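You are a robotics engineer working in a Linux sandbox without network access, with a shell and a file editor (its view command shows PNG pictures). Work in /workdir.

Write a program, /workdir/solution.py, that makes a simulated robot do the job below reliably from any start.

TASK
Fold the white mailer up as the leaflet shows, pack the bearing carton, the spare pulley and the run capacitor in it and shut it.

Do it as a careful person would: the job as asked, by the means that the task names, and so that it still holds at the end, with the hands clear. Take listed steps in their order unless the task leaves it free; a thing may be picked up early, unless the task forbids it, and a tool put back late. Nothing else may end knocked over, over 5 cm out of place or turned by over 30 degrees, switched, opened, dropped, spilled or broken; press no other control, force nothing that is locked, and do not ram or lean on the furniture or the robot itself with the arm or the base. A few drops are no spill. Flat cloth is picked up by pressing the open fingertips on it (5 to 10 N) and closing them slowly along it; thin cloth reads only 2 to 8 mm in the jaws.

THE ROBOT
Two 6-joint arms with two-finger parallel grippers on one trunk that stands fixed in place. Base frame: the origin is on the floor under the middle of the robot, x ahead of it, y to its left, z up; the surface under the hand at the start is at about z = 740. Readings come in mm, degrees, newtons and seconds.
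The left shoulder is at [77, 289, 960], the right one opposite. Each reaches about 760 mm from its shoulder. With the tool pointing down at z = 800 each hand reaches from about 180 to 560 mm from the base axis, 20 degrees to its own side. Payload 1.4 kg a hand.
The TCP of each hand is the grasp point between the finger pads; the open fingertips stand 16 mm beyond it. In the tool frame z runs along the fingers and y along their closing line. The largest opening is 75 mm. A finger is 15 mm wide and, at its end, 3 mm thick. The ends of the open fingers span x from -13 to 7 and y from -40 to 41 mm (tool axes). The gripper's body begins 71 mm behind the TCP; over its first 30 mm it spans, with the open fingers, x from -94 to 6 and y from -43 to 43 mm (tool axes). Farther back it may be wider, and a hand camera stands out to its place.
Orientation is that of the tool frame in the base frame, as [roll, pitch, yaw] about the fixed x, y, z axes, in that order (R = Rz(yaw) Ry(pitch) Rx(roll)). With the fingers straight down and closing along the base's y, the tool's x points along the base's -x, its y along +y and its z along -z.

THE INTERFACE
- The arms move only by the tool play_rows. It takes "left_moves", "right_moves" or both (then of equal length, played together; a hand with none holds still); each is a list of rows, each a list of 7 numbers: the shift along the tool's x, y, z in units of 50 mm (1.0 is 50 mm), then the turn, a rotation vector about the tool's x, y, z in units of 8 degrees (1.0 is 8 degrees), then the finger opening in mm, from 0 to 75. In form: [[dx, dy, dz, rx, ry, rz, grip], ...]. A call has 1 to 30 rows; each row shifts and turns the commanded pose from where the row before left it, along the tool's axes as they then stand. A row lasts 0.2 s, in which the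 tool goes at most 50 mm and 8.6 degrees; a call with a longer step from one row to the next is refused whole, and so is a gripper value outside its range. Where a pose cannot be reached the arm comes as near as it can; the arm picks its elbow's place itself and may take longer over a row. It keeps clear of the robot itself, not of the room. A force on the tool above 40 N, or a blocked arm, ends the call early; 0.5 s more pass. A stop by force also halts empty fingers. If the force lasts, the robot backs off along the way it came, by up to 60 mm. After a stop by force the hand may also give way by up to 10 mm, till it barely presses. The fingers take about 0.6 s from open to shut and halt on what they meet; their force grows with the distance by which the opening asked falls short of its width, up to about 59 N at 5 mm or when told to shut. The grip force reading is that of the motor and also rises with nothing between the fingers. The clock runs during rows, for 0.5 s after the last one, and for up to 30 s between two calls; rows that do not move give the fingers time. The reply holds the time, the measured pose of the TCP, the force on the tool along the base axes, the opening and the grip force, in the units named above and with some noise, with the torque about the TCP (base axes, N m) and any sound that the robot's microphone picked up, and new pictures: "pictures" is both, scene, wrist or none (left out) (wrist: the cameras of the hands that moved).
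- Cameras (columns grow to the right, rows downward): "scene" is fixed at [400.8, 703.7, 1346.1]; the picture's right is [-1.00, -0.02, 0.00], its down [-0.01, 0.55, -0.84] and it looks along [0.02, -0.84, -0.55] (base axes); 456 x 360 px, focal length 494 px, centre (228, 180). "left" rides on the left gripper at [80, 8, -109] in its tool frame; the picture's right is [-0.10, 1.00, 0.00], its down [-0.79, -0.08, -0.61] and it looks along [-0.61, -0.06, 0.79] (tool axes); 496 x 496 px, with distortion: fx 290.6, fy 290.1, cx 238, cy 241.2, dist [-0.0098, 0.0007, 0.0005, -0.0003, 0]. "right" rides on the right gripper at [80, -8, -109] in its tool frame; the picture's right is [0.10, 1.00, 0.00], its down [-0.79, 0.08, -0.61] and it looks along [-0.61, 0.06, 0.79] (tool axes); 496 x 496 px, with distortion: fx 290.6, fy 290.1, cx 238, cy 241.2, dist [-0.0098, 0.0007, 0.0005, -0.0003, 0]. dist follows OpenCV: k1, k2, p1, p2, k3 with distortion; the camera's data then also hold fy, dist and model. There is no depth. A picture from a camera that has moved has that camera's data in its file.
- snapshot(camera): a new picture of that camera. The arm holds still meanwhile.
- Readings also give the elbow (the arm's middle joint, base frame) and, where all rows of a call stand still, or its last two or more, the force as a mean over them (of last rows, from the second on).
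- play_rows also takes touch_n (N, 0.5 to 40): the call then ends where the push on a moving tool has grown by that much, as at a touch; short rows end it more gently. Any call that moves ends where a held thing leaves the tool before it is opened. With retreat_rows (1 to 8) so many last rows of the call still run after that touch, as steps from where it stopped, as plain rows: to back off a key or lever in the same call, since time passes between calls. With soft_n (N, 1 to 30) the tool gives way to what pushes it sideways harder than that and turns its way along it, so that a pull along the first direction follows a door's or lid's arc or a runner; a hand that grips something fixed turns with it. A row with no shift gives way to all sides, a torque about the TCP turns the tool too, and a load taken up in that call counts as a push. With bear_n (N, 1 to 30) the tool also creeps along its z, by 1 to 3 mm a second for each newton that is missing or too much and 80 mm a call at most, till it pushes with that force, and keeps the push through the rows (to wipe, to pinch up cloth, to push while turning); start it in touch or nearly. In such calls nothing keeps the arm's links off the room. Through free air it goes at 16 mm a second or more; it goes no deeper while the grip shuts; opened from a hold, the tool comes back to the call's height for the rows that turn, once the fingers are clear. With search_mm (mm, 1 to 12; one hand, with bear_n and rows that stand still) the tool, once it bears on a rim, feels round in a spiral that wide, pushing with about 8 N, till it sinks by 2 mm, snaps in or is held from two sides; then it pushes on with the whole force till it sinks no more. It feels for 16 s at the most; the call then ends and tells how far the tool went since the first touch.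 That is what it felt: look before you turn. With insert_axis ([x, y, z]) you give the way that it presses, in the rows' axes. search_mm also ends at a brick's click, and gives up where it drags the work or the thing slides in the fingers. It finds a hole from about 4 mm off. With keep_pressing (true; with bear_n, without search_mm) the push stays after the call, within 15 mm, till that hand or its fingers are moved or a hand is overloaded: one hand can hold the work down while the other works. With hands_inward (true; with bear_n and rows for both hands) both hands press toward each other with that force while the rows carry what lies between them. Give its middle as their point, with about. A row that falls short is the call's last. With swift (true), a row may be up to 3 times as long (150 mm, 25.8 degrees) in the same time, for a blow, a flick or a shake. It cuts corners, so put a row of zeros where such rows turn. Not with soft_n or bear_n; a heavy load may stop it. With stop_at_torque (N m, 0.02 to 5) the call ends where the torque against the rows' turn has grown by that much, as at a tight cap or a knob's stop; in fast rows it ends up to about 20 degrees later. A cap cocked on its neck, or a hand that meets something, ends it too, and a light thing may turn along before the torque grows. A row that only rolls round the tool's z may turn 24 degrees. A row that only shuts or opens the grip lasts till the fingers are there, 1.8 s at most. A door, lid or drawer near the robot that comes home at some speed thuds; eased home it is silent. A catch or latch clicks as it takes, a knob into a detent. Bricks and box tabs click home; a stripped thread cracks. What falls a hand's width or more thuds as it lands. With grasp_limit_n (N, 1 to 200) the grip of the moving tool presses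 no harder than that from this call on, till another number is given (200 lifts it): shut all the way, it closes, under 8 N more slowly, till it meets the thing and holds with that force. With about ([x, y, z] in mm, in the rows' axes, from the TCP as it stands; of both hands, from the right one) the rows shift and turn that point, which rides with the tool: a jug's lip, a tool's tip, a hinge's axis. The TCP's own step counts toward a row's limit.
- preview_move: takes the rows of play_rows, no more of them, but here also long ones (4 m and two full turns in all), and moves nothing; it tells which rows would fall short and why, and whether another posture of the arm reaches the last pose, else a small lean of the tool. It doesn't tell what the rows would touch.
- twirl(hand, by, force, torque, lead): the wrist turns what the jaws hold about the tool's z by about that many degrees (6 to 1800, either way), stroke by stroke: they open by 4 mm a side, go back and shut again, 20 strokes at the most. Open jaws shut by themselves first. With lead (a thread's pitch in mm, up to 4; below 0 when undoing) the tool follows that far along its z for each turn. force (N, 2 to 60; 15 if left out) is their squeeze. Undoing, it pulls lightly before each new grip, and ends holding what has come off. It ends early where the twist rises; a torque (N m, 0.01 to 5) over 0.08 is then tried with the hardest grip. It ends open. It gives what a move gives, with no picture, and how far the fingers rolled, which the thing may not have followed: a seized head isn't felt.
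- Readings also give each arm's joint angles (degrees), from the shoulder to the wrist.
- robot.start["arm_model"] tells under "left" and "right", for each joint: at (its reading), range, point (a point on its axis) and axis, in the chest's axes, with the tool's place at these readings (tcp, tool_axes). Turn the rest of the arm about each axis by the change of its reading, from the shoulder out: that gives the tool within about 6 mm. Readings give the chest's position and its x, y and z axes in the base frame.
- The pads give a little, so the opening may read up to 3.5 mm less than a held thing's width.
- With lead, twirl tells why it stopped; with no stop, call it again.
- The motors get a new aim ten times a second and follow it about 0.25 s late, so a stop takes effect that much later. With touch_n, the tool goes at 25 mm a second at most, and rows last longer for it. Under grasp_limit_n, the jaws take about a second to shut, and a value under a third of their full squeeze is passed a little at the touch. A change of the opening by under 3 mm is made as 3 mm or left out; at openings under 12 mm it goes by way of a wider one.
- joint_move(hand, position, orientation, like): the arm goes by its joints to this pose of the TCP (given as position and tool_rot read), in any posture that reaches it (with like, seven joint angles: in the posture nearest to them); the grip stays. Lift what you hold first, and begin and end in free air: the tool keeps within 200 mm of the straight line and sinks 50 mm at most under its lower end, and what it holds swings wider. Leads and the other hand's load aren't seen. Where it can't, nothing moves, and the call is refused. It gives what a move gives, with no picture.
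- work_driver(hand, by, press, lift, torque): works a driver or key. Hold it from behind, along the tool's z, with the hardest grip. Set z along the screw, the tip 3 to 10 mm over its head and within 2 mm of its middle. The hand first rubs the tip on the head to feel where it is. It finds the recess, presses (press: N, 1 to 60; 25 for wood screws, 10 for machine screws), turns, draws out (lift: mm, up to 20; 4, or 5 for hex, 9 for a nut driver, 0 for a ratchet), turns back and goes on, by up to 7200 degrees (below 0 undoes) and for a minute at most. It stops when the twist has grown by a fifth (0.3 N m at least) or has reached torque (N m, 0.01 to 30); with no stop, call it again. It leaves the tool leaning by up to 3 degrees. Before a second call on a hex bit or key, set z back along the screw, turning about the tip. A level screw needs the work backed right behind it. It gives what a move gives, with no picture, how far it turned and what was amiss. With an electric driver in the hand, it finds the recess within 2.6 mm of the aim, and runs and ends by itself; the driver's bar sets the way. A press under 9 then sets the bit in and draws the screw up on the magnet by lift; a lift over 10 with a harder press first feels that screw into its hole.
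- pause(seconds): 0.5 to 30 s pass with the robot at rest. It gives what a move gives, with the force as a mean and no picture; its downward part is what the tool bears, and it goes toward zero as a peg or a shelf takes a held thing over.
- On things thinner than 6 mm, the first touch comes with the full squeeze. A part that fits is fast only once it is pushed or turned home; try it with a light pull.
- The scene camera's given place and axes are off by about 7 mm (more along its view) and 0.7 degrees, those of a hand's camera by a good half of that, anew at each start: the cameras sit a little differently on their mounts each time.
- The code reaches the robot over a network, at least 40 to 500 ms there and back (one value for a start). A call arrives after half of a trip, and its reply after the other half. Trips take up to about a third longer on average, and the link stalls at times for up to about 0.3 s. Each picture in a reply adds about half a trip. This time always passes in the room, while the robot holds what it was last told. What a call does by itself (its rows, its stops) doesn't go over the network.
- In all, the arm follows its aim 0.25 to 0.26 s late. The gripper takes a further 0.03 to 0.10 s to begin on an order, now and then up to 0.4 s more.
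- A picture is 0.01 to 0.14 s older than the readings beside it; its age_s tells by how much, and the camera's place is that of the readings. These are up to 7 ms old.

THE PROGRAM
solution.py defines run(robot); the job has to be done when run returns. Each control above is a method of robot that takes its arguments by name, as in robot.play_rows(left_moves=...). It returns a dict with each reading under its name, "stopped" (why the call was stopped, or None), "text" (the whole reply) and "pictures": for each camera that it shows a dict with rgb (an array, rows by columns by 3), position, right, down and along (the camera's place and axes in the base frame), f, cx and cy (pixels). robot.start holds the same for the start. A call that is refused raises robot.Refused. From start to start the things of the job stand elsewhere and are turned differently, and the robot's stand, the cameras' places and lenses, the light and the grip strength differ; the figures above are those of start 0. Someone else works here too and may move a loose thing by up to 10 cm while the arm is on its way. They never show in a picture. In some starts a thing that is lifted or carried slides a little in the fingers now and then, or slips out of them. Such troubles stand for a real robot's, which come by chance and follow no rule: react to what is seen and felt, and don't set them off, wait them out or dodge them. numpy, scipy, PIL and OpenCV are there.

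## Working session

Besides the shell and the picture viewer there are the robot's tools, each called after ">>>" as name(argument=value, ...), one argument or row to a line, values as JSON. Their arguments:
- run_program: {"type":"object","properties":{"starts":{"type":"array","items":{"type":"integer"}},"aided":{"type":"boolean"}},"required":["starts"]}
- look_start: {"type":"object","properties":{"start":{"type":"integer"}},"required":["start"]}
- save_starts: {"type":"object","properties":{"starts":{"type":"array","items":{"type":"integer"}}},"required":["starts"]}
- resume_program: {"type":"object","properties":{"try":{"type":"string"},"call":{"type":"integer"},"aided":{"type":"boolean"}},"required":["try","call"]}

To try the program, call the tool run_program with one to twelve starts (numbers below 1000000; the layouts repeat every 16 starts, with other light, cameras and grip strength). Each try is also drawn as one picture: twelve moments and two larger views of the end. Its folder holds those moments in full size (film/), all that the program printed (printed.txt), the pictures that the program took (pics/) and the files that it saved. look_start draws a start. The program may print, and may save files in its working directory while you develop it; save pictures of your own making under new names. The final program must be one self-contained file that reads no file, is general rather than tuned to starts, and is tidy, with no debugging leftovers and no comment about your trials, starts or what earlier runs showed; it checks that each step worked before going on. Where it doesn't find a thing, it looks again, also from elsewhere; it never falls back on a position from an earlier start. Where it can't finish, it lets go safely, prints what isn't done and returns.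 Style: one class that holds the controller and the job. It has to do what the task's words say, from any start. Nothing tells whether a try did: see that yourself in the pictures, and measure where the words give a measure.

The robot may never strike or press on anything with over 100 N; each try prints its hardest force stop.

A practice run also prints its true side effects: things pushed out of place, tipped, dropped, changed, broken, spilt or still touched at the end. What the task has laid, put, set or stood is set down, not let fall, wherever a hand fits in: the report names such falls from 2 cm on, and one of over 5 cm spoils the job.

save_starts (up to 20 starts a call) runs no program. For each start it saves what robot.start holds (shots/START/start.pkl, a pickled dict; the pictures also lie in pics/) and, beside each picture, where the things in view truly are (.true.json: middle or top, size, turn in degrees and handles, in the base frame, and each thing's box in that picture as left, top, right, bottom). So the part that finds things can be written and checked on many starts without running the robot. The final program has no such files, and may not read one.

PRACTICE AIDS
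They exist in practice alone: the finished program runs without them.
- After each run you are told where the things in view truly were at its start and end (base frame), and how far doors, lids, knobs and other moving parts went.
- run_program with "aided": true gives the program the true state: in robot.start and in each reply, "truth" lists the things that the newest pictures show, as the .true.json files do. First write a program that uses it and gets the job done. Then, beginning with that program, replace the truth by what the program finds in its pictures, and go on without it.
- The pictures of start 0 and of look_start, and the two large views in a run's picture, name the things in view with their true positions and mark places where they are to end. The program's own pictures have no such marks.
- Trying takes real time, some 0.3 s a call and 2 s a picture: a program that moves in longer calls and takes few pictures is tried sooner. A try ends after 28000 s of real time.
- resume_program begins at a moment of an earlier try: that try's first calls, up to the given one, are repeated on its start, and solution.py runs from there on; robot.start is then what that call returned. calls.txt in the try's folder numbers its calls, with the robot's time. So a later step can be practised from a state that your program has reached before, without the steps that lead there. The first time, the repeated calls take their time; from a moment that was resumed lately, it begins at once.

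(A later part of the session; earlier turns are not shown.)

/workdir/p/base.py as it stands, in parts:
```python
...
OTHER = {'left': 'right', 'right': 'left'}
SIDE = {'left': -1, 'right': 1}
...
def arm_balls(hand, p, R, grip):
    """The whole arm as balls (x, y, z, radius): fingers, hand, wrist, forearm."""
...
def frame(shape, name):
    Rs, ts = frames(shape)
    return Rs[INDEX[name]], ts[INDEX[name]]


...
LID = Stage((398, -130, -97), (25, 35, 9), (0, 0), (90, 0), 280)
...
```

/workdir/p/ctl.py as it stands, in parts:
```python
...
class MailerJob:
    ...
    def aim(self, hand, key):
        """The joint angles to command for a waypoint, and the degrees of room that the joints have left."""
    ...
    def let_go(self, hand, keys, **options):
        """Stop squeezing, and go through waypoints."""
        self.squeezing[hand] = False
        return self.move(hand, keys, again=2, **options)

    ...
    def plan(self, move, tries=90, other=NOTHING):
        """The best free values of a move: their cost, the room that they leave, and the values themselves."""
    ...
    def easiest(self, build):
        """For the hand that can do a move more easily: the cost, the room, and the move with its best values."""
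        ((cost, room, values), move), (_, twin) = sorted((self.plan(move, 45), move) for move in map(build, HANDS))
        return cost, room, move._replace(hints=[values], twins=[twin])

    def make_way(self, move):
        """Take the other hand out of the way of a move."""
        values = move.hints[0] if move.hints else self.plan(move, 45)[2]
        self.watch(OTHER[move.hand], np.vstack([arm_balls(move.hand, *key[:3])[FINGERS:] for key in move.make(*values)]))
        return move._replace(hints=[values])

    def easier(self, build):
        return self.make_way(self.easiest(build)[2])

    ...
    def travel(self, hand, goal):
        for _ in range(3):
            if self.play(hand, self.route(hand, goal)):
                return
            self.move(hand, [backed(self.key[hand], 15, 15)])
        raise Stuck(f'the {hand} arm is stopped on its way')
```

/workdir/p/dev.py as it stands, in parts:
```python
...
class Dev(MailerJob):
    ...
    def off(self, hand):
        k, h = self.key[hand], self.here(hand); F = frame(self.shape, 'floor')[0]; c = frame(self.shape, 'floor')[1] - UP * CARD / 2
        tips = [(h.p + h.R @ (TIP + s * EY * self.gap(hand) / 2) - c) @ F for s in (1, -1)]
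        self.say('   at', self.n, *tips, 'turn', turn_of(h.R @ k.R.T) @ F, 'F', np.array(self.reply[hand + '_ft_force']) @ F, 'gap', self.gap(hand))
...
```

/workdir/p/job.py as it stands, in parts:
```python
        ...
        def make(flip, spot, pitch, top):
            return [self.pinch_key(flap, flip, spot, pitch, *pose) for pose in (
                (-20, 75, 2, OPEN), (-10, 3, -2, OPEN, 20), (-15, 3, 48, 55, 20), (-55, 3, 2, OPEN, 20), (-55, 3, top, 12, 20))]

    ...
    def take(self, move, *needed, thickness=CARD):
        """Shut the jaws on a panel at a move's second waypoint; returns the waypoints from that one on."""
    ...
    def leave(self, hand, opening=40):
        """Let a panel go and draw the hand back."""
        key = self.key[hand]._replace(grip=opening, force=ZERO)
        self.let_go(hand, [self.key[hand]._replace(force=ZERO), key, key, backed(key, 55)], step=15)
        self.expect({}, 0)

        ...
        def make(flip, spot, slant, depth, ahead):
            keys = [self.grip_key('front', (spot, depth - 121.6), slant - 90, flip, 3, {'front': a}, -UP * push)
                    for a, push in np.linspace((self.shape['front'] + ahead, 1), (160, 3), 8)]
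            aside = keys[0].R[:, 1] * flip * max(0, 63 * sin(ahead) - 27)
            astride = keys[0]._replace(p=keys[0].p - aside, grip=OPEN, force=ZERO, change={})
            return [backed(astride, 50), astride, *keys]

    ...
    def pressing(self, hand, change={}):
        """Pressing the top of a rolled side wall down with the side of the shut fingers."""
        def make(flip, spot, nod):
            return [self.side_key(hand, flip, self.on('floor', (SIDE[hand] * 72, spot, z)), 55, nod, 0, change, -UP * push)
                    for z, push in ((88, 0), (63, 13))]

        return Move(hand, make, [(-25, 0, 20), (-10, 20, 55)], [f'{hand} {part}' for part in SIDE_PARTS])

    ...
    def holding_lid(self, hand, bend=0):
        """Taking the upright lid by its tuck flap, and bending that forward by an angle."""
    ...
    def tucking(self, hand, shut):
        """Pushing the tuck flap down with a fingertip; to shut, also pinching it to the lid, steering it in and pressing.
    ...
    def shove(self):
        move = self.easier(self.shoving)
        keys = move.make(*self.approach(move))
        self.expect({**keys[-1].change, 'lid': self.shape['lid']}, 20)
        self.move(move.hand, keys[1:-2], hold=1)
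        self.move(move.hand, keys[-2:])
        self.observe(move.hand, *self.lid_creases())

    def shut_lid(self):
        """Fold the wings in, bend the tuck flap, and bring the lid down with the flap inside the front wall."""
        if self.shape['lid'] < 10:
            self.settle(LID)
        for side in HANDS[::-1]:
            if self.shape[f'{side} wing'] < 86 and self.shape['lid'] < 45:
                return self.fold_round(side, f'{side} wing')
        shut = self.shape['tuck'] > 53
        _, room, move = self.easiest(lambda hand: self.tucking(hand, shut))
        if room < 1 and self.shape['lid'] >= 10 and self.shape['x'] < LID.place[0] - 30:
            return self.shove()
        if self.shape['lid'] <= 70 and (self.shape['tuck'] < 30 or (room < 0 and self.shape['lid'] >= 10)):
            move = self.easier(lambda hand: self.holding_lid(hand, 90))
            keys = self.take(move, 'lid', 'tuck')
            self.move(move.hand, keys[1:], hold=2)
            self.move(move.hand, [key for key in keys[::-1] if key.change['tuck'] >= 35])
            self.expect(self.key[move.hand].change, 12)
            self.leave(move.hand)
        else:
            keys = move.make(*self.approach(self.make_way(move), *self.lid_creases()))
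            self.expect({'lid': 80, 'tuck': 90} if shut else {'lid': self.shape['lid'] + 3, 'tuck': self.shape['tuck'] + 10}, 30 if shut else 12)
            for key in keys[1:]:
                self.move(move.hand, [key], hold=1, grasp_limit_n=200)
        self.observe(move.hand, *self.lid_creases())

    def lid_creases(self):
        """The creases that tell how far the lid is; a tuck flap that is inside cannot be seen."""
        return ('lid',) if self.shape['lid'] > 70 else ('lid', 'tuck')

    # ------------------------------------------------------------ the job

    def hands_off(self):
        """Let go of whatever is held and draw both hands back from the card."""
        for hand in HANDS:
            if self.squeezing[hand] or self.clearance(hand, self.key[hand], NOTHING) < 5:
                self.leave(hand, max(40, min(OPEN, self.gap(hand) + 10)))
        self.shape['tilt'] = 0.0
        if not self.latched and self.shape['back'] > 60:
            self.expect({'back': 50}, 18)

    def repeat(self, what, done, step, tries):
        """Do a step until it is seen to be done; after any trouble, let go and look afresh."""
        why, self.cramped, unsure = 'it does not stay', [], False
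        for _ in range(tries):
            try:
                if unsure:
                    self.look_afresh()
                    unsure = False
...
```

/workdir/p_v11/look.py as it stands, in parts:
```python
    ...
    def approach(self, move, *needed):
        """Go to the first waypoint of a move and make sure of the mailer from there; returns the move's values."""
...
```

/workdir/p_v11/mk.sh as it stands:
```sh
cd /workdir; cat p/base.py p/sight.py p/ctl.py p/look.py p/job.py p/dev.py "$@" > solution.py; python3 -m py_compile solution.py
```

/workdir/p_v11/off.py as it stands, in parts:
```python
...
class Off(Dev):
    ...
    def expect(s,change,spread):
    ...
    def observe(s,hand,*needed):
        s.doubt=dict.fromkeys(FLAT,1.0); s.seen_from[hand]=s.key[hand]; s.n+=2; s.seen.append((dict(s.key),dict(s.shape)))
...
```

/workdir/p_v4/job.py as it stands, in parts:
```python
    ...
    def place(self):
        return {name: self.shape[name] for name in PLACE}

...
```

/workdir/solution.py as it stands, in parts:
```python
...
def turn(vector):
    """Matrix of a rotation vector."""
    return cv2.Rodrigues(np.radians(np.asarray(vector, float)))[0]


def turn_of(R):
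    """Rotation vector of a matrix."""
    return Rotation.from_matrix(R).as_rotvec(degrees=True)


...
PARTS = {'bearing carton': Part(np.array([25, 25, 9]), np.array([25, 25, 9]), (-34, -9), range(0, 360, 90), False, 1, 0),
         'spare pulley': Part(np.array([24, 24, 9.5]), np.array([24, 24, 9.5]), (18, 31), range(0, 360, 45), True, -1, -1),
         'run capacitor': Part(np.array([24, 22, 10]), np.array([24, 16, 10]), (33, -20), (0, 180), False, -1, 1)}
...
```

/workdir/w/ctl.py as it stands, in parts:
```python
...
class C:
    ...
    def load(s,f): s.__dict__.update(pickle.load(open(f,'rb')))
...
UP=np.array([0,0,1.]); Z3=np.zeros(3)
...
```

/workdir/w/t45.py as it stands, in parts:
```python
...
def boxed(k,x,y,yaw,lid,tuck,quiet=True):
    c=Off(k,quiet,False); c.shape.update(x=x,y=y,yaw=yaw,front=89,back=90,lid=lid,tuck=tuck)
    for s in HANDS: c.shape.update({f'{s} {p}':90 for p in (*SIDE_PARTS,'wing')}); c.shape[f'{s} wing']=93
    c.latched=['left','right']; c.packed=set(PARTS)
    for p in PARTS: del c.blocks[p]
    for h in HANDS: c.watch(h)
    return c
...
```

```bash
cd /workdir; cat w/t26.py; cat > w/t50.py <<'E'
import sys,pickle,numpy as np
sys.path.insert(0,'/workdir/runs/076_start211')
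import solution as S
from solution import *
run='/workdir/runs/076_start211/'
ref=pickle.load(open(run+'st440.pkl','rb'))['ref']
for n,nx in ((431,440),(440,440),(446,454),(454,454),(459,468),(468,468),(477,486)):
    d=pickle.load(open(run+f'ob{n}.pkl','rb')); T=d['T']; b=d['before']['blocks']
    tr=None
    if 'run capacitor' in T:
        tr=turn(UP*ref[2])@T['run capacitor']['centre']+(*ref[:2],0); print(n,'true',tr,T['run capacitor']['yaw'],T['run capacitor'].get('size'))
    if 'run capacitor' in b: print('   before est',b['run capacitor'][0],turn_of(b['run capacitor'][1]),d['before']['part_weight']['run capacitor'])
    print('   key',d['before']['key']['right'][0], d['before']['key']['right'][1][:,2]*100)
print(PARTS)
E
python3 w/t50.py; cat p/ctl.py
```

```text
exec(open('/workdir/p/off.py').read())
c=Off(f'/workdir/runs/{sys.argv[1]}/st{sys.argv[2]}.pkl',False,True); c0=Off(f'/workdir/runs/{sys.argv[1]}/st{sys.argv[2]}.pkl',True); c.random=np.random.default_rng(0)
try: c.work()
except Stuck as e: print('STUCK',e)
print(c.notes); mosaic([plan_view(c0,c.plans[:2],'',0.6,extra=c.arrows)],1)
431 true [489.8  85.2 750. ] 167.0 [48.0, 40.0, 20.0]
   before est [492.1  89.1 750. ] [  0.   0. 165.] 1.0001386450328074
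   key [479.9  78.  836.7] [ 30.5  27.5 -91.2]
440 true [491.8  81.2 750. ] 146.0 [48.0, 40.0, 20.0]
   before est [428.5  25.4 750. ] [  0.   0. 168.] 0.0
   key [415.5  13.5 836.4] [ 33.3  29.4 -89.6]
446 true [491.8  81.2 750. ] 146.0 [48.0, 40.0, 20.0]
   before est [496.1  84.1 750. ] [  0.   0. 144.] 1.000001306852223
   key [481.7  64.2 841.4] [ 27.2  37.4 -88.7]
454 true [492.8  94.2 750. ] 149.0 [48.0, 40.0, 20.0]
   before est [495.1  86.1 750. ] [  0.   0. 144.] 0.0
   key [291.6 -98.9 986.5] [ 29.6 -27.9 -91.3]
459 true [492.8  94.2 750. ] 149.0 [48.0, 40.0, 20.0]
   before est [495.1  98.1 750. ] [  0.   0. 153.] 1.0
   key [483.3  74.9 840.4] [ 22.8  44.7 -86.5]
468 true [489.9 144.2 750. ] 150.0 [48.0, 40.0, 20.0]
   before est [494.1 101.1 750. ] [  0.   0. 153.] 0.0
   key [ 350.2 -238.2 1002.4] [  7.6  24.3 -96.7]
477 true [489.9 144.2 750. ] 150.0 [48.0, 40.0, 20.0]
   before est [491.  148.8 750. ] [  0.   0. 150.] 1.0361674773488112
   key [475.9 122.7 837.1] [ 30.5  52.9 -79.2]
{'bearing carton': Part(half=array([25, 25,  9]), body=array([25, 25,  9]), slot=(-34, -9), turns=range(0, 360, 90), round=False, blue=1, printed=0), 'spare pulley': Part(half=array([24. , 24. ,  9.5]), body=array([24. , 24. ,  9.5]), slot=(18, 31), turns=range(0, 360, 45), round=True, blue=-1, printed=-1), 'run capacitor': Part(half=array([24, 22, 10]), body=array([24, 16, 10]), slot=(33, -20), turns=(0, 180), round=False, blue=-1, printed=1)}

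class Stuck(Exception):
    """A step could not be done."""


TROUBLES = (Stuck, ValueError)  # a fit that has nothing to go by raises ValueError


class MailerJob:
    """The controller of both arms and the job that they do."""

    def __init__(self, robot):
        self.robot = robot
        self.reply = robot.start
        self.random = np.random.default_rng(0)
        self.error = {hand: ERROR_MEAN.copy() for hand in HANDS}
        self.command = {hand: self.read_pose(hand) for hand in HANDS}
        self.key = {hand: self.here(hand, OPEN) for hand in HANDS}
        self.squeezing = dict.fromkeys(HANDS, False)
        self.clicks = self.body_margin = 0
        self.mount = {}
        for hand in HANDS:
            (p, R), picture = self.read_pose(hand), robot.start['pictures'][hand]
            self.mount[hand] = (picture['position'] - p) @ R, R.T @ camera_axes(picture)
        self.scene = robot.start['pictures']['scene']['position'], camera_axes(robot.start['pictures']['scene'])
        self.tint = dict.fromkeys([*HANDS, 'scene'], 0.03)
        self.shape, self.doubt = dict(FLAT), dict.fromkeys(FLAT, 0.0)
        self.room, self.blocks = None, {}
        self.part_weight, self.attempts = dict.fromkeys(PARTS, 0.0), dict.fromkeys(PARTS, 0)
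        self.watching, self.seen_from = dict.fromkeys(HANDS), dict.fromkeys(HANDS)
        self.latched, self.stiff_walls, self.packed, self.cramped = [], set(), set(), []

    # ------------------------------------------------------------ readings

    def read_pose(self, hand):
        R = Rotation.from_euler('xyz', self.reply[f'{hand}_tool_rot'], degrees=True).as_matrix()
        return np.array(self.reply[f'{hand}_position'], float), R

    def read_joints(self, hand):
        return joints(hand, *self.read_pose(hand))[0]

    def here(self, hand, grip=None):
        """Where the hand truly is, as a waypoint."""
        p, R = true_pose(hand, self.read_joints(hand), self.error[hand])
        return Key(p, R, self.key[hand].grip if grip is None else grip, ZERO, TIP, {})

    def gap(self, hand):
        return self.reply[f'{hand}_finger_gap']

    def place(self):
        return {name: self.shape[name] for name in PLACE}

    def spot(self):
        return np.array([self.shape[name] for name in PLACE])

    def shaped(self, change):
        return {**self.shape, **change}

    def on(self, panel, point, change={}):
        """A point of a panel, given as in the flat blank, in the base frame."""
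        R, t = frame(self.shaped(change), panel)
        return R @ point + t

    # ------------------------------------------------------------ moving

    def aim(self, hand, key):
        """The joint angles to command for a waypoint, and the degrees of room that the joints have left."""
        rest, stretch = reading_for(hand, key.p, key.R, self.error[hand])
        q = rest + give(hand, rest, key.force, key.at) if key.force.any() else rest
        aimed = chain(hand, q)
        points = np.array([aimed.p + aimed.R @ CAMERA, aimed.p + aimed.R @ BRACKET, aimed.wrist, aimed.forearm])
        body = (block_gaps(points, *PLANK) - (34, 26, 62, 58)).min() - self.body_margin
        room = min((np.minimum(q, rest) - JOINT_LOW).min(), (JOINT_HIGH - np.maximum(q, rest)).min())
        return np.clip(q, JOINT_LOW, JOINT_HIGH), min(room, stretch / 2, (q[2] + 68) / 2, body / 2)

    def rows(self, hand, path):
        """Rows for play_rows along a path, and the waypoint that each one heads for."""
        rows, heads = [], []
        p, R = self.command[hand]
        for i, key in enumerate(path):
            goal = chain(hand, self.aim(hand, key)[0])
            w = turn_of(R.T @ goal.R)
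            count = int(np.ceil(max(1, np.linalg.norm(goal.p - p) / 48, np.linalg.norm(w) / 8.4)))
            shift, w = (goal.p - p) / count, w / count
            grip = 0 if self.squeezing[hand] else np.clip(key.grip, 0, OPEN)
            for _ in range(count):
                rows.append([float(v) for v in (*(R.T @ shift / 50), *(w / 8), grip)])
                p, R = p + shift, R @ turn(w)
                heads.append((i, p, R))
        return rows, heads

    def call(self, control, **arguments):
        try:
            self.reply = {**self.reply, **getattr(self.robot, control)(**arguments)}
        except self.robot.Refused as refusal:
            raise Stuck(f'{control} was refused: {refusal}') from None
        self.clicks += sum(heard.count('click') for heard in re.findall('heard:.*', self.reply['text']))

    def anchor(self, hand):
        """Give the arm an aim that is known exactly: the pose that it has."""
        self.command[hand] = self.read_pose(hand)
        self.key[hand] = self.here(hand)
        try:
            self.call('joint_move', hand=hand, position=self.reply[f'{hand}_position'],
                      orientation=self.reply[f'{hand}_tool_rot'], like=self.reply[f'{hand}_joint angles'])
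        except Stuck:
            pass

    def recover(self, hand):
        """A stop makes both arms drop their aims; take them up again, and let the other hand push as before."""
        other, key = OTHER[hand], self.key[OTHER[hand]]
        self.anchor(hand)
        self.command[other] = self.read_pose(other)
        if key.force.any():
            rows, heads = self.rows(other, between([self.here(other), key], 8))
            self.call('play_rows', **{f'{other}_moves': rows[:30]})
            self.command[other] = self.read_pose(other) if self.reply['stopped'] else heads[:30][-1][1:]

    def play(self, hand, path, again=0, **options):
        """Follow a path, going on `again` times after a stop, and then passing over what is out of reach.

        Returns False where a force or the arm's reach ended it.
        """
        rows, heads = self.rows(hand, path)
        self.watching[hand] = None
        for first in range(0, len(rows), 30):
            part = heads[first:first + 30]
            self.call('play_rows', **{f'{hand}_moves': rows[first:first + 30]}, **options)
            self.key[hand], self.command[hand] = path[part[-1][0]], part[-1][1:]
            text = self.reply['text']
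            if self.reply['stopped'] or 'out of reach' in text:
                self.recover(hand)
                self.body_margin = min(10, self.body_margin + 2 * ("robot's body" in text))
                row = re.search(r'(?:in|can:) row (\d+)', text)
                again -= 0.2 if 'left the tool' in text else 1
                if not row or again <= -1:
                    return False
                rest = path[part[min(int(row[1]), len(part)) - 1][0]:]
                return self.play(hand, rest[3 * ('out of reach' in text):] or rest[-1:], again, **options)
        return True

    def move(self, hand, keys, step=8, hold=0, **options):
        """Go through waypoints in straight lines, and stay for some rows at the last."""
        path = between([self.key[hand], *keys], step)
        return self.play(hand, path + path[-1:] * hold, **options)

    def catch_up(self, hand, start=ZERO):
        """Make up for the way by which the arm trails its aim, beyond what it did at the start."""
        key = self.key[hand]
        lag = (key.p + start - self.here(hand).p) * (1, 1, 0)
        if 5 < np.linalg.norm(lag) < 45:
            self.move(hand, [key._replace(p=key.p + lag)], hold=1)

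    def squeeze(self, hand, force):
        """Shut the jaws and keep them squeezing; returns the opening at which they halt."""
        self.squeezing[hand] = True
        self.play(hand, [self.key[hand]], grasp_limit_n=force)
        self.play(hand, [self.key[hand]] * 2)
        self.key[hand] = self.key[hand]._replace(grip=self.gap(hand))
        return self.gap(hand)

    def let_go(self, hand, keys, **options):
        """Stop squeezing, and go through waypoints."""
        self.squeezing[hand] = False
        return self.move(hand, keys, again=2, **options)

    # ------------------------------------------------------------ planning

    def arm(self, hand):
        return arm_balls(hand, self.key[hand].p, self.key[hand].R, self.key[hand].grip)

    def clearance(self, hand, key, other, touch=()):
        """The least gap between the arm and anything that it is not meant to touch; `other` is the other arm."""
        balls = arm_balls(hand, key.p, key.R, key.grip)
        if self.squeezing[hand] and key.grip > 30:
            balls = np.vstack([balls, (*key.p + 10 * key.R[:, 2], 34)])
        points, radii = balls[:, :3], balls[:, 3]
        card = panel_gaps(self.shaped(key.change), points) - radii
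        table = points[:, 2] - radii - TABLE
        touch = (*touch, *key.touch)
        for name in touch:
            if name == 'table' or name in INDEX:
                (table if name == 'table' else card[INDEX[name]])[:FINGERS] = 99
        gaps = [card.min(), table.min(), (block_gaps(points, *PLANK) - radii).min() - 8]
        gaps += [(block_gaps(points, *block) - radii).min() for name, block in self.blocks.items() if name not in touch]
        return min(*gaps, (cdist(points, other[:, :3]) - radii[:, None] - other[:, 3]).min(initial=999) - 25)

    def plan(self, move, tries=90, other=NOTHING):
        """The best free values of a move: their cost, the room that they leave, and the values themselves."""
        hand, (low, liked, high) = move.hand, np.array(move.ranges, float).T

        def judge(flip, values):
            keys = move.make(flip, *values)
            rooms = np.array([self.aim(hand, key)[1] for key in keys])
            gaps = np.array([self.clearance(hand, key, other, move.touch) for key in keys])
            cost = np.sum(np.maximum(7 - rooms, 0) ** 2) + np.sum(np.maximum(12 - gaps, 0) ** 2) / 4
            cost += 8 * np.sum(np.maximum(2 - rooms, 0) ** 2 + np.maximum(2 - gaps, 0) ** 2)
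            cost += 30 * np.sum(((values - liked) / (high - low + 1e-9)) ** 2)
            return cost, min(rooms.min(), gaps.min() + 4), (flip, *values)

        def improved(best, spreads):
            for spread in spreads:
                if best[0] > 1:
                    flip, *values = best[2]
                    step = self.random.normal(0, spread, len(low)) * (high - low) * (self.random.random(len(low)) < 0.7)
                    best = min(best, judge(flip, np.clip(values + step, low, high)))
            return best

        found = [judge(flip, liked) for flip in move.flips] + [judge(hint[0], np.array(hint[1:])) for hint in move.hints]
        if min(found)[0] > 1:
            found = [improved(best, np.geomspace(0.6, 0.2, tries // 3)) for best in sorted(found)[:4]]
        return improved(min(found), np.geomspace(0.25, 0.02, tries))

    def choose(self, move, avoid=NOTHING):
        """The best values of a move, clear of the other arm."""
        return self.best_values(move, np.vstack([self.arm(OTHER[move.hand]), avoid]))

    def best_values(self, move, other):
        """The best values of a move; where none leave room, notes the mailer's place as cramped and raises Stuck."""
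        best = self.plan(move, other=other)
        if best[1] < 2:
            best = min(best, self.plan(move, 300, other))
        if best[1] < 0:
            if move.touch:
                self.cramped.append((move, self.spot()))
            raise Stuck(f'the {move.hand} hand has no room')
        return best[2]

    def easiest(self, build):
        """For the hand that can do a move more easily: the cost, the room, and the move with its best values."""
        ((cost, room, values), move), (_, twin) = sorted((self.plan(move, 45), move) for move in map(build, HANDS))
        return cost, room, move._replace(hints=[values], twins=[twin])

    def make_way(self, move):
        """Take the other hand out of the way of a move."""
        values = move.hints[0] if move.hints else self.plan(move, 45)[2]
        self.watch(OTHER[move.hand], np.vstack([arm_balls(move.hand, *key[:3])[FINGERS:] for key in move.make(*values)]))
        return move._replace(hints=[values])

    def easier(self, build):
        return self.make_way(self.easiest(build)[2])

    def route(self, hand, goal):
        """A path through free air to a waypoint, by the joints."""
        def key_of(q):
            return goal._replace(force=ZERO, change={}, touch=(), **dict(zip('pR', true_pose(hand, q, self.error[hand]))))

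        def line(a, b, step):
            count = int(np.abs((b - a) * (1.3, 1.3, 1, .7, .6, .4)).max() / step) + 1
            return [a + (b - a) * t for t in np.arange(1, count + 1) / count]

        other = self.arm(OTHER[hand])
        ends = [self.aim(hand, key._replace(force=ZERO))[0] for key in (self.key[hand], goal)]
        tight = [self.clearance(hand, key_of(q), other) - 2 for q in ends]

        def free(a, b):
            for q in line(a, b, 2.5):
                need = min(15, *(gap + np.abs(q - end).max() * 0.7 for gap, end in zip(tight, ends)))
                if self.clearance(hand, key_of(q), other) < need:
                    return False
            return True

        trees = [[(ends[0],)], [(ends[1],)]]
        nodes = ends if free(*ends) else None
        for attempt in range(600):
            if nodes is not None:
                break
            grown, far = trees[attempt % 2], trees[1 - attempt % 2]
            branch = grown[self.random.integers(len(grown))]
            step = self.random.normal(0, 1, 6) * (12, 12, 12, 18, 18, 25) + (0, -8, -4, 4, 0, 0) + (far[0][0] - branch[-1]) * 0.2
            q = np.clip(branch[-1] + step, JOINT_LOW + (60, 30, 12, 6, 20, 6), JOINT_HIGH - (60, 6, 6, 6, 20, 6))
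            if free(branch[-1], q):
                grown.append((*branch, q))
                near = min(far, key=lambda other: np.abs(other[-1] - q).sum())
                if free(q, near[-1]):
                    nodes = [*grown[-1], *near[::-1]][::1 - 2 * (attempt % 2)]
        if nodes is None:
            raise Stuck(f'the {hand} hand finds no free way')
        path, i = [], 0
        while i < len(nodes) - 1:
            j = next(j for j in range(len(nodes) - 1, i, -1) if j == i + 1 or free(nodes[i], nodes[j]))
            path += [key_of(q) for q in line(nodes[i], nodes[j], 3.5)]
            i = j
        return path

    def travel(self, hand, goal):
        for _ in range(3):
            if self.play(hand, self.route(hand, goal)):
                return
            self.move(hand, [backed(self.key[hand], 15, 15)])
        raise Stuck(f'the {hand} arm is stopped on its way')
```

```bash
cd /workdir; for r in runs/076_start2*; do echo $r; awk '/plan . holding_lid/{c++} c>=3' $r/out.txt | sed 's/  */ /g; s/\[ /[/g; s/f.ont=[0-9]* back=[0-9]*//; s/[lr]w=[0-9]*//g' | grep "^#\|plan\|FORCED" | awk '/plan/{p=$2" "$3; next} /FORCED/{print; next} {l=$0; sub(/^# [0-9]* [lr] [0-9] /,"",l); if(l!=prev) print "   ",p,l; prev=l}' | cut -c1-90 | head -9; done
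```

```text
runs/076_start208
    l holding_lid [412 -150 -94]  lid=3   
    l holding_lid [415 -152 -93]  lid=3 tuck=34   g[2]
    r tucking [415 -152 -93]  lid=3 tuck=34   
    r tucking [440 -150 -94]  lid=21 tuck=43   
    r tucking [465 -148 -94]  lid=20 tuck=44   
    r tucking [495 -145 -93]  lid=22 tuck=44   
    r tucking [495 -145 -93]  lid=22 tuck=44   !! y:4 
    r tucking [516 -144 -93]  lid=30 tuck=44   
    r tucking [548 -143 -93]  lid=30 tuck=44   
runs/076_start209
    l holding_lid [398 -137 -97]    
    l holding_lid [399 -138 -97]  tuck=36   g[2]
    r tucking [399 -138 -97]  tuck=36   !! x:5 
    r tucking [399 -138 -97]  lid=4 tuck=59   !! x:4 
 FORCED MISS 734
    r tucking [378 -141 -98]  lid=91 tuck=89   !! x:5 
runs/076_start211
    l holding_lid [399 -153 -94]    
    l holding_lid [406 -156 -94]  tuck=35   g[2]
    r tucking [406 -156 -94]  tuck=35   
    r tucking [406 -155 -94]  tuck=58   
    r tucking [382 -160 -96]  lid=91 tuck=89   
runs/076_start212
    r holding_lid [408 137 -84]    
    r holding_lid [410 139 -84]  tuck=36   g[2]
    l tucking [410 139 -84]  tuck=36   
    l tucking [410 139 -84]  tuck=58   
    l tucking [386 140 -79]  lid=91 tuck=89   
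runs/076_start213
    l holding_lid [401 -148 -93]  tuck=-3   
    l holding_lid [408 -150 -94]  lid=4 tuck=41   g[2]
    r tucking [408 -150 -94]  lid=4 tuck=41   
    r tucking [408 -150 -94]  lid=5 tuck=56   
    r tucking [408 -150 -93]  lid=5 tuck=56   
    r tucking [380 -154 -96]  lid=91 tuck=88   
runs/076_start214
    l holding_lid [418 -174 -99]    
    l holding_lid [421 -177 -99]  tuck=36   g[2]
    r tucking [421 -177 -99]  tuck=36   
    r tucking [421 -177 -99]  tuck=57   
    r sliding [400 -139 -97]  tuck=57   g[2]
    r tucking [400 -139 -96]  tuck=57   
    r tucking [379 -141 -98]  lid=91 tuck=89   
runs/076_start216
    r holding_lid [402 137 -85]    
    r holding_lid [409 141 -84]  tuck=33   g[2]
    l tucking [409 141 -84]  tuck=33   
    l tucking [409 141 -84]  lid=5 tuck=57   
 FORCED MISS 601
    l tucking [388 142 -80]  lid=91 tuck=89   
runs/076_start217
    l holding_lid [405 -134 -96]    
    l holding_lid [411 -137 -96]  tuck=34   g[2]
    r tucking [411 -137 -96]  tuck=34   
    r tucking [411 -137 -96]  tuck=61   
 FORCED MISS 616
    r tucking [389 -141 -99]  lid=91 tuck=89   !! x:4 
runs/076_start218
    l holding_lid [400 -165 -97]    
    l holding_lid [406 -167 -98]  tuck=35   g[2]
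    r tucking [406 -167 -98]  tuck=35   
    r tucking [406 -167 -98]  lid=5 tuck=59   
    r tucking [391 -166 -100]  lid=91 tuck=89   
runs/076_start220
runs/076_start221
    l holding_lid [393 -149 -94]    
    l holding_lid [401 -152 -94]  tuck=34   g[2]
    r tucking [401 -152 -94]  tuck=34   
    r tucking [401 -152 -94]  lid=10 tuck=56   
    r tucking [379 -156 -95]  lid=91 tuck=89   
runs/076_start223
    r holding_lid [401 137 -84]    
    r holding_lid [410 142 -84]  tuck=33   g[2]
    l tucking [410 142 -84]  tuck=33   
    l tucking [410 142 -84]  tuck=57   
 FORCED MISS 668
    l tucking [389 144 -79]  lid=91 tuck=89   !! x:4 
```

```bash
cd /workdir; cat > w/pk.py <<'E'
import sys,glob,numpy as np,cv2
run=sys.argv[1]; want=[int(a) for a in sys.argv[2:]]
snaps=[int(l.split()[0]) for l in open(f'/workdir/runs/{run}/calls.txt') if 'snapshot' in l]
fs=sorted(glob.glob(f'/workdir/runs/{run}/pics/*.png'),key=lambda f:int(f.split('/')[-1].split('_')[0])); fs=fs[len(fs)-len(snaps):]
ims=[]
for n,f in zip(snaps,fs):
    if n in want:
        im=cv2.imread(f); im=np.ascontiguousarray(im if 'scene' in f else im[::-1,::-1]); im=cv2.resize(im,(496,496)); cv2.putText(im,f"{n}{f.split('_')[-1][0]}",(5,20),0,0.7,(0,255,255),2); ims.append(im)
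k=min(len(ims),3)
while len(ims)%k: ims.append(ims[0]*0)
cv2.imwrite('/workdir/w/v.png',np.vstack([np.hstack(ims[i:i+k]) for i in range(0,len(ims),k)]))
E
python3 w/pk.py 076_start211 442 456 474; sed -n 1,30p runs/076_start211/printed.txt | cut -c1-200
```

```text
(no output)
```

View /workdir/w/v.png

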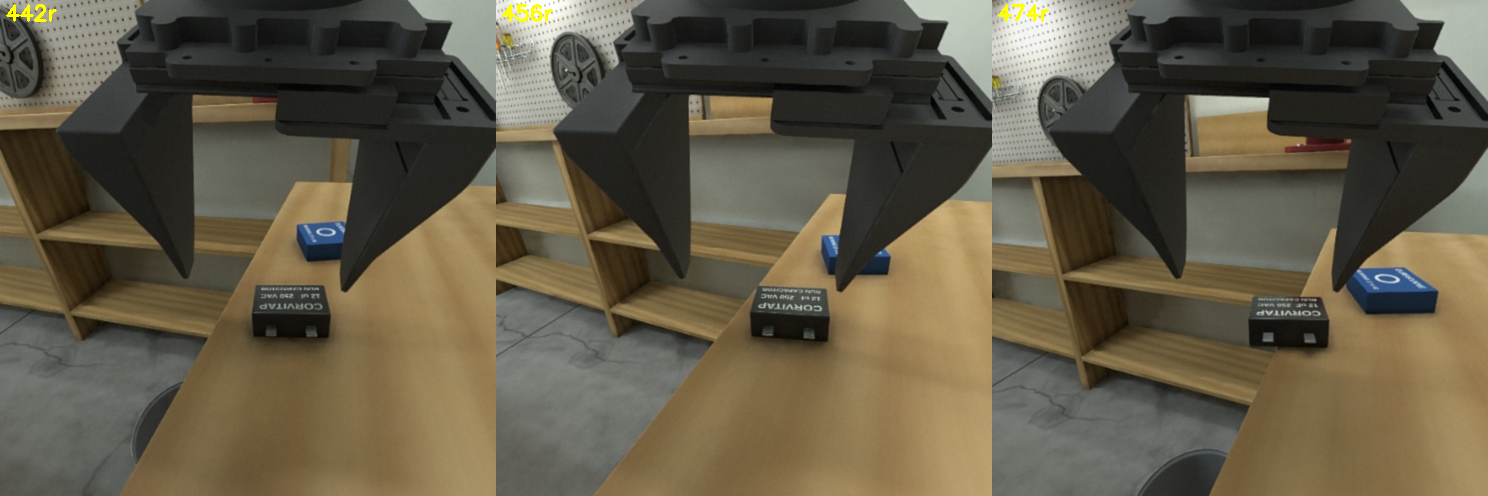

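```bash
cd /workdir; cp -r p p_v12a; python3 - <<'E'
s=open('p/job.py').read()
old=s[s.index("        shut = self.shape['tuck'] > 53\n"):s.index("    def lid_creases")]
new='''        shut = self.shape['tuck'] > 53
        _, room, move = self.easiest(lambda hand: self.tucking(hand, shut))
        if room < 1 and self.shape['lid'] >= 10 and self.shape['x'] < LID.place[0] - 30:
            return self.shove()
        if self.shape['lid'] <= 70 and (self.shape['tuck'] < 30 or (room < 0 and self.shape['lid'] >= 10)):
            move = self.easier(lambda hand: self.holding_lid(hand, 90))
            keys = self.take(move, 'lid', 'tuck')
            self.move(move.hand, keys[1:], hold=2)
            self.move(move.hand, [key for key in keys[::-1] if key.change['tuck'] >= 35])
            self.expect(self.key[move.hand].change, 12)
            self.leave(move.hand)
        else:
            self.push_tuck(move, shut)
        self.observe(move.hand, *self.lid_creases())

    def push_tuck(self, move, shut):
        """Do a tucking move.  A push on a lid that leans forward would drive the mailer away: the other hand pins it then."""
        holder, release = OTHER[move.hand], []
        if 13 < self.shape['lid'] <= 60:
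            release = self.pin_down(holder, move)
        keys = move.make(*self.approach(move if release else self.make_way(move), *self.lid_creases()))
        self.expect({'lid': 80, 'tuck': 90} if shut else {'lid': self.shape['lid'] + 3, 'tuck': self.shape['tuck'] + 10}, 30 if shut else 12)
        for key in keys[1:]:
            self.move(move.hand, [key], hold=1, grasp_limit_n=200)
            if release and (key.touch or key is keys[-1]):
                self.let_go(holder, release, step=15)
                release = []

    def pin_down(self, hand, move):
        """Press on the hand's own side wall, if that leaves room for a move of the other hand; returns the way back."""
        pinning = self.pressing(hand)
        busy = np.vstack([arm_balls(move.hand, *key[:3]) for key in move.make(*move.hints[0])[:7]])
        _, room, values = self.plan(pinning, other=busy)
        if room < -12:
            return []
        pinning = self.make_way(pinning._replace(ranges=[(value,) * 3 for value in values[1:]], flips=values[:1], hints=[values]))
        over, on_top = pinning.make(*self.approach(pinning))
        self.move(hand, [on_top], hold=2)
        return [over, over._replace(p=over.p + frame(self.shape, 'floor')[0] @ (SIDE[hand] * 55, 0, 10))]

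'''
s=s.replace(old,new); open('p/job.py','w').write(s)
E
cat p/off.py | head -120; cat w/t45.py; grep -n "^Move\|^Key\|class Move\|class Key" -A8 p/base.py; ls runs/076_start208/st5*.pkl runs/076_start208/st6*.pkl
```

```text
import sys,os,time,glob
exec(''.join(open('/workdir/p/'+f).read() for f in('base.py','sight.py','ctl.py','look.py','job.py','dev.py')))
def truth(k):
    T={}
    for f in glob.glob(f'/workdir/shots/{k}/**/*.true.json',recursive=True): T.update(things(json.load(open(f))))
    return T
def start(k): return pickle.load(open(f'/workdir/shots/{k}/start.pkl','rb'))
class Off(Dev):
    """runs the planners without a robot: moves are taken as done"""
    def __init__(s,k,quiet=False,routes=True):
        s.quiet=quiet; s.routes=routes; s.n=0; s.t0=time.time(); s.seen=[]; s.rooms=[]; s.notes=[]; s.plans=[]; s.arrows=[]; s.T={}; s.pics=[]
        if isinstance(k,(str,dict)): s.load(k); s.reply={}; return
        MailerJob.__init__(s,SimpleNamespace(start=start(k))); T=truth(k); s.shape=true_shape(T,FLAT,(0,0,0)); s.shape.update(dict.fromkeys(CREASES,0.0))
        s.true_room(k,T)
        for n in PARTS: s.note_part(n,np.r_[T[n]['centre'][:2],TABLE+PARTS[n].half[2]],T[n]['yaw'],1)
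        for h in HANDS: s.watch(h)
    def true_room(s,k,T):
        r=Room(*pickle.load(open('/workdir/w/rooms.pkl','rb'))[k]); r=r._replace(right=min(r.right,r.left+975))
        global find_room
        old=find_room; find_room=lambda *a: r; s.note_room([]); find_room=old
    def say(s,*a):
        if not s.quiet: print(*a)
    def keep(s): pass
    def trouble(s,what,t): s.say('TROUBLE',what,t); s.notes.append(f'TROUBLE {what}: {t}')
    def here(s,hand,grip=None): return s.key[hand] if grip is None else MailerJob.here(s,hand,grip)
    def play(s,hand,path,again=0,**o):
        s.key[hand]=path[-1]; s.watching[hand]=None; s.n+=1+len(path)//31; return True
    def route(s,hand,goal): return super().route(hand,goal) if s.routes else [goal._replace(force=ZERO,change={},touch=())]
    def squeeze(s,hand,f):
        name=sys._getframe(1).f_code.co_name; s.n+=2
        g={'prise':63,'pick_up':2*PARTS[sys._getframe(1).f_locals.get('part','spare pulley')].half[0]-1.5,'seat_tabs':9,'carry':sys._getframe(1).f_locals.get('width',0)-1.5,'take':sys._getframe(1).f_locals.get('thickness',3)}.get(name,3)
        s.key[hand]=s.key[hand]._replace(grip=g); s.squeezing[hand]=True; s.clicks+=2; return g
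    def gap(s,hand): return s.key[hand].grip
    def expect(s,change,spread):
        name=sys._getframe(1).f_code.co_name; change=dict(change)
        if name=='fold_lying':
            for f,a in change.items():
                if a>0: change[f]=(28 if a<27 else 62 if f=='front' else 81)
        if name=='bend_back': change['back']=0.59*sys._getframe(1).f_locals['keys'][-1].change['back']-14
        if name=='raise_front': change.update(front=86)
        if name=='slide':
            for t in np.linspace(0,1,12):
                sh={**s.shape,**{k:s.shape[k]+(change[k]-s.shape[k])*t for k in PLACE}}
                for n in PARTS:
                    if n in s.blocks and panel_gaps(sh,s.blocks[n][0][None]).min()<28 and 'plough '+n not in s.notes: s.notes.append('plough '+n)
        if name=='fold_round': change={k:94 if 'wing' in k else 85 if 'ear' in k else v for k,v in change.items()}
        if name=='shut_lid': change={k:(91 if v==80 else v) if k=='lid' else v if v==90 else 56 if s.shape['tuck']>30 else 40 for k,v in change.items()}
        super().expect(change,spread)
    def observe(s,hand,*needed):
        s.doubt=dict.fromkeys(FLAT,1.0); s.seen_from[hand]=s.key[hand]; s.n+=2; s.seen.append((dict(s.key),dict(s.shape)))
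    def search(s): pass
    def all_inside(s): s.look_over(s.on('floor',ZERO),0,0); return True
    def view(s,*a): return None
    def look_over(s,*a): return MailerJob.look_over(s,*a)
    def slide(s,place): s.notes.append('slide'+str(np.round(place).astype(int).tolist()).replace(' ','')); s.plans.append(s.shaped(dict(zip(PLACE,place)))); return super().slide(place)
    def drag(s,part,goal,*x):
        a=s.blocks[part][0]; s.notes.append(f'drag {part[0]} {reach(a):.0f}>{reach(goal):.0f}'); s.arrows.append((a,goal)); h='' if s.free_lines(part,goal[None],0)[0] else 'HOP'; r=super().drag(part,goal,*x); s.notes[-1]+=h+('' if r else 'NO'); return r
    def why(s,move,values):
        hand=move.hand
        for k in move.make(*values):
            b=arm_balls(hand,k.p,k.R,k.grip); P,r=b[:,:3],b[:,3]; card=panel_gaps(s.shaped(k.change),P)-r; t=P[:,2]-r-TABLE; touch=(*move.touch,*k.touch)
            for n in touch:
                if n=='table' or n in INDEX: (t if n=='table' else card[INDEX[n]])[:FINGERS]=99
            i,j=np.unravel_index(card.argmin(),card.shape); q,room=s.aim(hand,k); o=s.arm(OTHER[hand])
            G={f'{short(list(PANELS)[i])}/b{j-FINGERS}':card.min(),'table':t.min(),'plank':(block_gaps(P,*PLANK)-r).min()-8,'arm':(cdist(P,o[:,:3])-r[:,None]-o[:,3]).min()-25,**{n[:4]:(block_gaps(P,*B)-r).min() for n,B in s.blocks.items() if n not in touch}}
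            if room<3 or min(G.values())<3: print('    ',q.round(),f'room {room:.0f}',{n:round(g) for n,g in G.items() if g<6})
    def choose(s,move,avoid=NOTHING):
        name=move.make.__qualname__.split('.')[1]; other=np.vstack([s.arm(OTHER[move.hand]),avoid]); best=s.plan(move,other=other)
        if best[1]<2: best=min(best,s.plan(move,300,other))
        if name=='go_look' and best[1]<0 and len(avoid): s.notes.append('farpark'); raise Stuck('park')
        if name!='go_look' or best[1]<0: s.rooms.append((move.hand[0]+':'+name,round(best[1])))
        if name!='go_look': s.say('  plan',move.hand[0],name,np.array(best[:2]),best[2][0],np.array(best[2][1:]))
        if best[1]<1 and not s.quiet: s.why(move,best[2])
        if best[1]<0 and name!='go_look':
            if move.touch: s.cramped.append((move,s.spot()))
            raise Stuck('no room '+name)
        return best[2]
def draw(scenes,views=((-60,30),(30,25)),size=330,f='/workdir/w/v.png',scale=0.62):
    ims=[]
    for keys,shape in scenes:
      for az,el in views:
        im=np.full((size,size,3),235,'u1'); az=az+shape['yaw']; d=np.array([cos(el)*cos(az),cos(el)*sin(az),sin(el)]); r=unit(cross(UP,d)); u=cross(d,r); c=np.array([shape['x'],shape['y'],830])
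        pr=lambda P:np.c_[(P-c)@r*scale+size/2,-(P-c)@u*scale+size/2]; L=[]
        for n,P in PANELS.items():
            R,t=frame(shape,n); W=np.c_[P.outline,np.zeros(len(P.outline))]@R.T+t; L.append(((W.mean(0)-c)@d-(500 if W[:,2].max()<750 else 0),'p',W,int(170+70*abs(R[:,2]@unit([.3,.5,.8])))))
        for h,k in keys.items():
            for i,b in enumerate(arm_balls(h,k.p,k.R,k.grip)): L.append(((b[:3]-c)@d,'b',b,(200,60,60) if i==FINGERS+11 else (70,70,160) if h=='left' else (60,130,60)))
        for _,t,W,col in sorted(L,key=lambda x:x[0]):
            if t=='p': Q=pr(W).round().astype('i4'); cv2.fillPoly(im,[Q],(col,col,col-25)); cv2.polylines(im,[Q],True,(90,60,20),1)
            else: q=tuple(pr(W[None,:3])[0].round().astype(int).tolist()); cv2.circle(im,q,max(1,int(W[3]*scale)),col,-1); cv2.circle(im,q,max(1,int(W[3]*scale)),(20,20,20),1)
        ims.append(im)
    mosaic(ims,4,f)
def mosaic(ims,k=3,f='/workdir/w/v.png'):
    k=min(k,len(ims)); ims=list(ims)
    while len(ims)%k: ims.append(ims[0]*0)
    cv2.imwrite(f,np.vstack([np.hstack(ims[i:i+k]) for i in range(0,len(ims),k)])[...,::-1])
def plan_view(c,shapes=(),label='',sc=0.27,extra=()):
    im=np.full((int(1000*sc),int(1450*sc),3),255,'u1'); pr=lambda P:np.c_[(650-np.atleast_2d(P)[:,1])*sc,(900-np.atleast_2d(P)[:,0])*sc].round().astype('i4'); r=c.room
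    rect=lambda o,R,x0,x1,y0,y1:pr(o+np.array([(x0,y0,0),(x1,y0,0),(x1,y1,0),(x0,y1,0)])@R.T)
    cv2.fillPoly(im,[rect(r.origin,r.R,r.left,r.right,r.front,r.back)],(240,220,180))
    for n,(o,R,h) in c.blocks.items(): cv2.fillPoly(im,[rect(o,R,-h[0],h[0],-h[1],h[1])],{'l':(200,200,200),'s':(60,60,60),'r':(0,150,0)}.get(n[0],(0,0,255) if n in PARTS else (170,190,255)))
    for sh,col in zip([c.shape,*shapes],[(120,120,120),(255,0,0),(0,160,0)]):
        for n,P in PANELS.items(): R,t=frame(sh,n); cv2.polylines(im,[pr(P.outline@R[:,:2].T+t)],True,col,1)
    for h in HANDS: cv2.circle(im,tuple(pr(SHOULDER[h])[0].tolist()),4,(0,0,0),-1); cv2.circle(im,tuple(pr(SHOULDER[h])[0].tolist()),int(520*sc),(150,150,255),1)
    for a,b in extra: cv2.arrowedLine(im,tuple(pr(a)[0].tolist()),tuple(pr(b)[0].tolist()),(200,0,200),1)
    cv2.putText(im,label,(3,14),0,0.45,(0,0,0),1); cv2.rectangle(im,(0,0),(im.shape[1]-1,im.shape[0]-1),(0,0,0)); return im
def overlay(view,shape,k=1.3):
    im=view.lens['rgb'].copy(); im[view.robot<400]=im[view.robot<400]//2+np.array([60,0,60],'u1'); im=cv2.resize(im,None,fx=k,fy=k); e=edges(shape,view)
    for p,f in zip(e.pixel,e.faint): cv2.circle(im,tuple(np.rint((p+.5)*k-.5).astype(int).tolist()),1,(0,90,255) if f else (255,0,0),-1)
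    if view.camera!='scene': im=im[::-1,::-1][int(100*k):]
    return cv2.resize(np.ascontiguousarray(im),(int(496*k),int(396*k)))
def view_of(p):
    balls=[arm_balls(h,*p['arms'][h][:3]) for h in HANDS]+[body_balls(h,p['arms'][h][3]) for h in HANDS]
    return make_view(p['camera'],p['lens'],p['q'],p['t'],p['R'],p['spread'],np.vstack(balls),p['tint'])
exec(open('/workdir/p/off.py').read())
def boxed(k,x,y,yaw,lid,tuck,quiet=True):
    c=Off(k,quiet,False); c.shape.update(x=x,y=y,yaw=yaw,front=89,back=90,lid=lid,tuck=tuck)
    for s in HANDS: c.shape.update({f'{s} {p}':90 for p in (*SIDE_PARTS,'wing')}); c.shape[f'{s} wing']=93
    c.latched=['left','right']; c.packed=set(PARTS)
    for p in PARTS: del c.blocks[p]
    for h in HANDS: c.watch(h)
    return c
if __name__=='__main__':
  for x,y,yaw,lid,tuck in ((316,-171,-93,22,73),(316,-171,-105,22,73),(335,-171,-93,22,73),(300,-150,-97,30,80),(316,-171,-80,15,60),(330,-150,-97,45,80)):
    c=boxed(0,x,y,yaw,lid,tuck); goal=np.array([390,-140,-97.]); out=[]
    for name,b in (('tuck',lambda h:c.tucking(h,True)),('lid',lambda h:c.holding_lid(h,90)),('slide',lambda h:c.sliding(h,goal)),('slideX',lambda h:c.sliding(h,goal)._replace(ranges=[(-66,0,66),(-80,0,80)])),('side',lambda h:c.holding_side(h))):
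        r=[c.plan(b(h),150) for h in HANDS]; out.append(name+' '+'/'.join(f'{q[1]:.0f}' for q in r)+(str(np.round(min(r)[2])) if name=='slideX' else ''))
    print(x,y,yaw,lid,tuck,'|',' '.join(out))
316:Key = namedtuple('Key', 'p R grip force at change touch', defaults=[()])
317-
318-# A move with free values: `make(flip, *values)` gives its waypoints, each range is (lowest, liked best, highest),
319-# `touch` names what the fingers may touch, `hints` are values that were found good before, and `twins` would do as well.
320:Move = namedtuple('Move', 'hand make ranges touch flips hints twins', defaults=[(), (1, -1), (), ()])
321-
322-
323-def key_at(point, R, grip, force=ZERO, at=TIP, change=None):
324-    """The waypoint that puts the tool point `at` on a point."""
325-    return Key(point - R @ at, R, grip, force, np.asarray(at, float), change or {})
326-
327-
328-def backed(key, distance=0.0, up=0.0):
runs/076_start208/st509.pkl
runs/076_start208/st533.pkl
runs/076_start208/st55.pkl
runs/076_start208/st551.pkl
runs/076_start208/st570.pkl
runs/076_start208/st590.pkl
runs/076_start208/st609.pkl
runs/076_start208/st628.pkl
runs/076_start208/st646.pkl
runs/076_start208/st65.pkl
runs/076_start208/st665.pkl
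runs/076_start208/st686.pkl
```

```bash
cd /workdir; python3 - <<'E'
s=open('p/job.py').read()
old=s[s.index("    def pin_down"):s.index("    def lid_creases")]
new='''    def pin_down(self, hand, move):
        """Press on the hand's own side wall, if that leaves room for a move of the other hand; returns the way back."""
        pinning = self.pressing(hand)
        busy = np.vstack([arm_balls(move.hand, *key[:3]) for key in move.make(*move.hints[0])[:7]])
        _, room, values = self.plan(pinning, other=busy)
        if room < 0:
            return []
        over, on_top = self.make_way(pinning._replace(hints=[values])).make(*values)
        self.travel(hand, over)
        self.move(hand, [on_top], hold=2)
        return [over, over._replace(p=over.p + frame(self.shape, 'floor')[0] @ (SIDE[hand] * 55, 0, 10))]

'''
s=s.replace(old,new); open('p/job.py','w').write(s)
s=open('p/off.py').read()
s=s.replace("if name=='shut_lid':","if name in ('shut_lid','push_tuck'):"); open('p/off.py','w').write(s)
E
cat > w/t51.py <<'E'
import sys; sys.argv=sys.argv[:1]; __name__='x'
exec(open('/workdir/w/t45.py').read())
for x,y,yaw,lid,tuck in ((440,-150,-94,21,43),(440,-150,-94,21,58),(495,-145,-93,30,44),(495,-145,-93,34,58),(380,-150,-97,22,73),(420,140,-84,18,44),(420,140,-84,18,58),(400,140,-84,45,70),(370,-171,-93,22,73)):
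    c=boxed(0,x,y,yaw,lid,tuck); shut=tuck>53
    _,room,move=c.easiest(lambda h:c.tucking(h,shut)); hand=OTHER[move.hand]; pin=c.pressing(hand)
    busy = np.vstack([arm_balls(move.hand, *key[:3]) for key in move.make(*move.hints[0])[:7]])
    r=c.plan(pin,other=busy); over,top=pin.make(*r[2]); far=over._replace(p=over.p + frame(c.shape, 'floor')[0] @ (SIDE[hand] * 55, 0, 10))
    r2=c.plan(move,other=arm_balls(hand,*top[:3])); r3=c.plan(move,other=arm_balls(hand,*far[:3]))
    print(x,y,yaw,lid,tuck,move.hand,round(room),np.round(move.hints[0]),'pin',round(r[1]),np.round(r[2]),'main',round(r2[1]),np.round(r2[2]),'far',round(r3[1]),round(c.aim(hand,far)[1]))
E
python3 w/t51.py
```

```text
440 -150 -94 21 43 right 12 [  1.   0. -13.] pin 6 [  1. -25.  34.] main 12 [  1.   0. -13.] far 12 38
440 -150 -94 21 58 right 6 [-1.  6. -9.] pin 6 [  1. -25.  34.] main 6 [-1.  6. -9.] far 6 38
495 -145 -93 30 44 right 10 [  1.   5. -15.] pin 2 [  1. -25.  38.] main 10 [  1.   5. -15.] far 10 48
495 -145 -93 34 58 right 12 [  1.   1. -10.] pin 1 [  1. -15.  55.] main 12 [  1.   1. -10.] far 12 29
380 -150 -97 22 73 right 6 [-1.  0.  0.] pin 6 [  1. -25.  35.] main 5 [-1. -1. -4.] far 6 13
420 140 -84 18 44 left 11 [-1. -6. 13.] pin 8 [ -1. -25.  34.] main 11 [-1. -6. 13.] far 11 32
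420 140 -84 18 58 left 7 [ -1. -10.  11.] pin 8 [ -1. -25.  33.] main 11 [ 1. -1. 14.] far 9 32
400 140 -84 45 70 left 13 [1. 0. 0.] pin 1 [-1. -3.  3.] main 12 [1. 4. 4.] far 13 37
370 -171 -93 22 73 right 2 [-1. -4. 11.] pin 3 [  1. -25.  29.] main 1 [-1. -6. -3.] far 2 5
```

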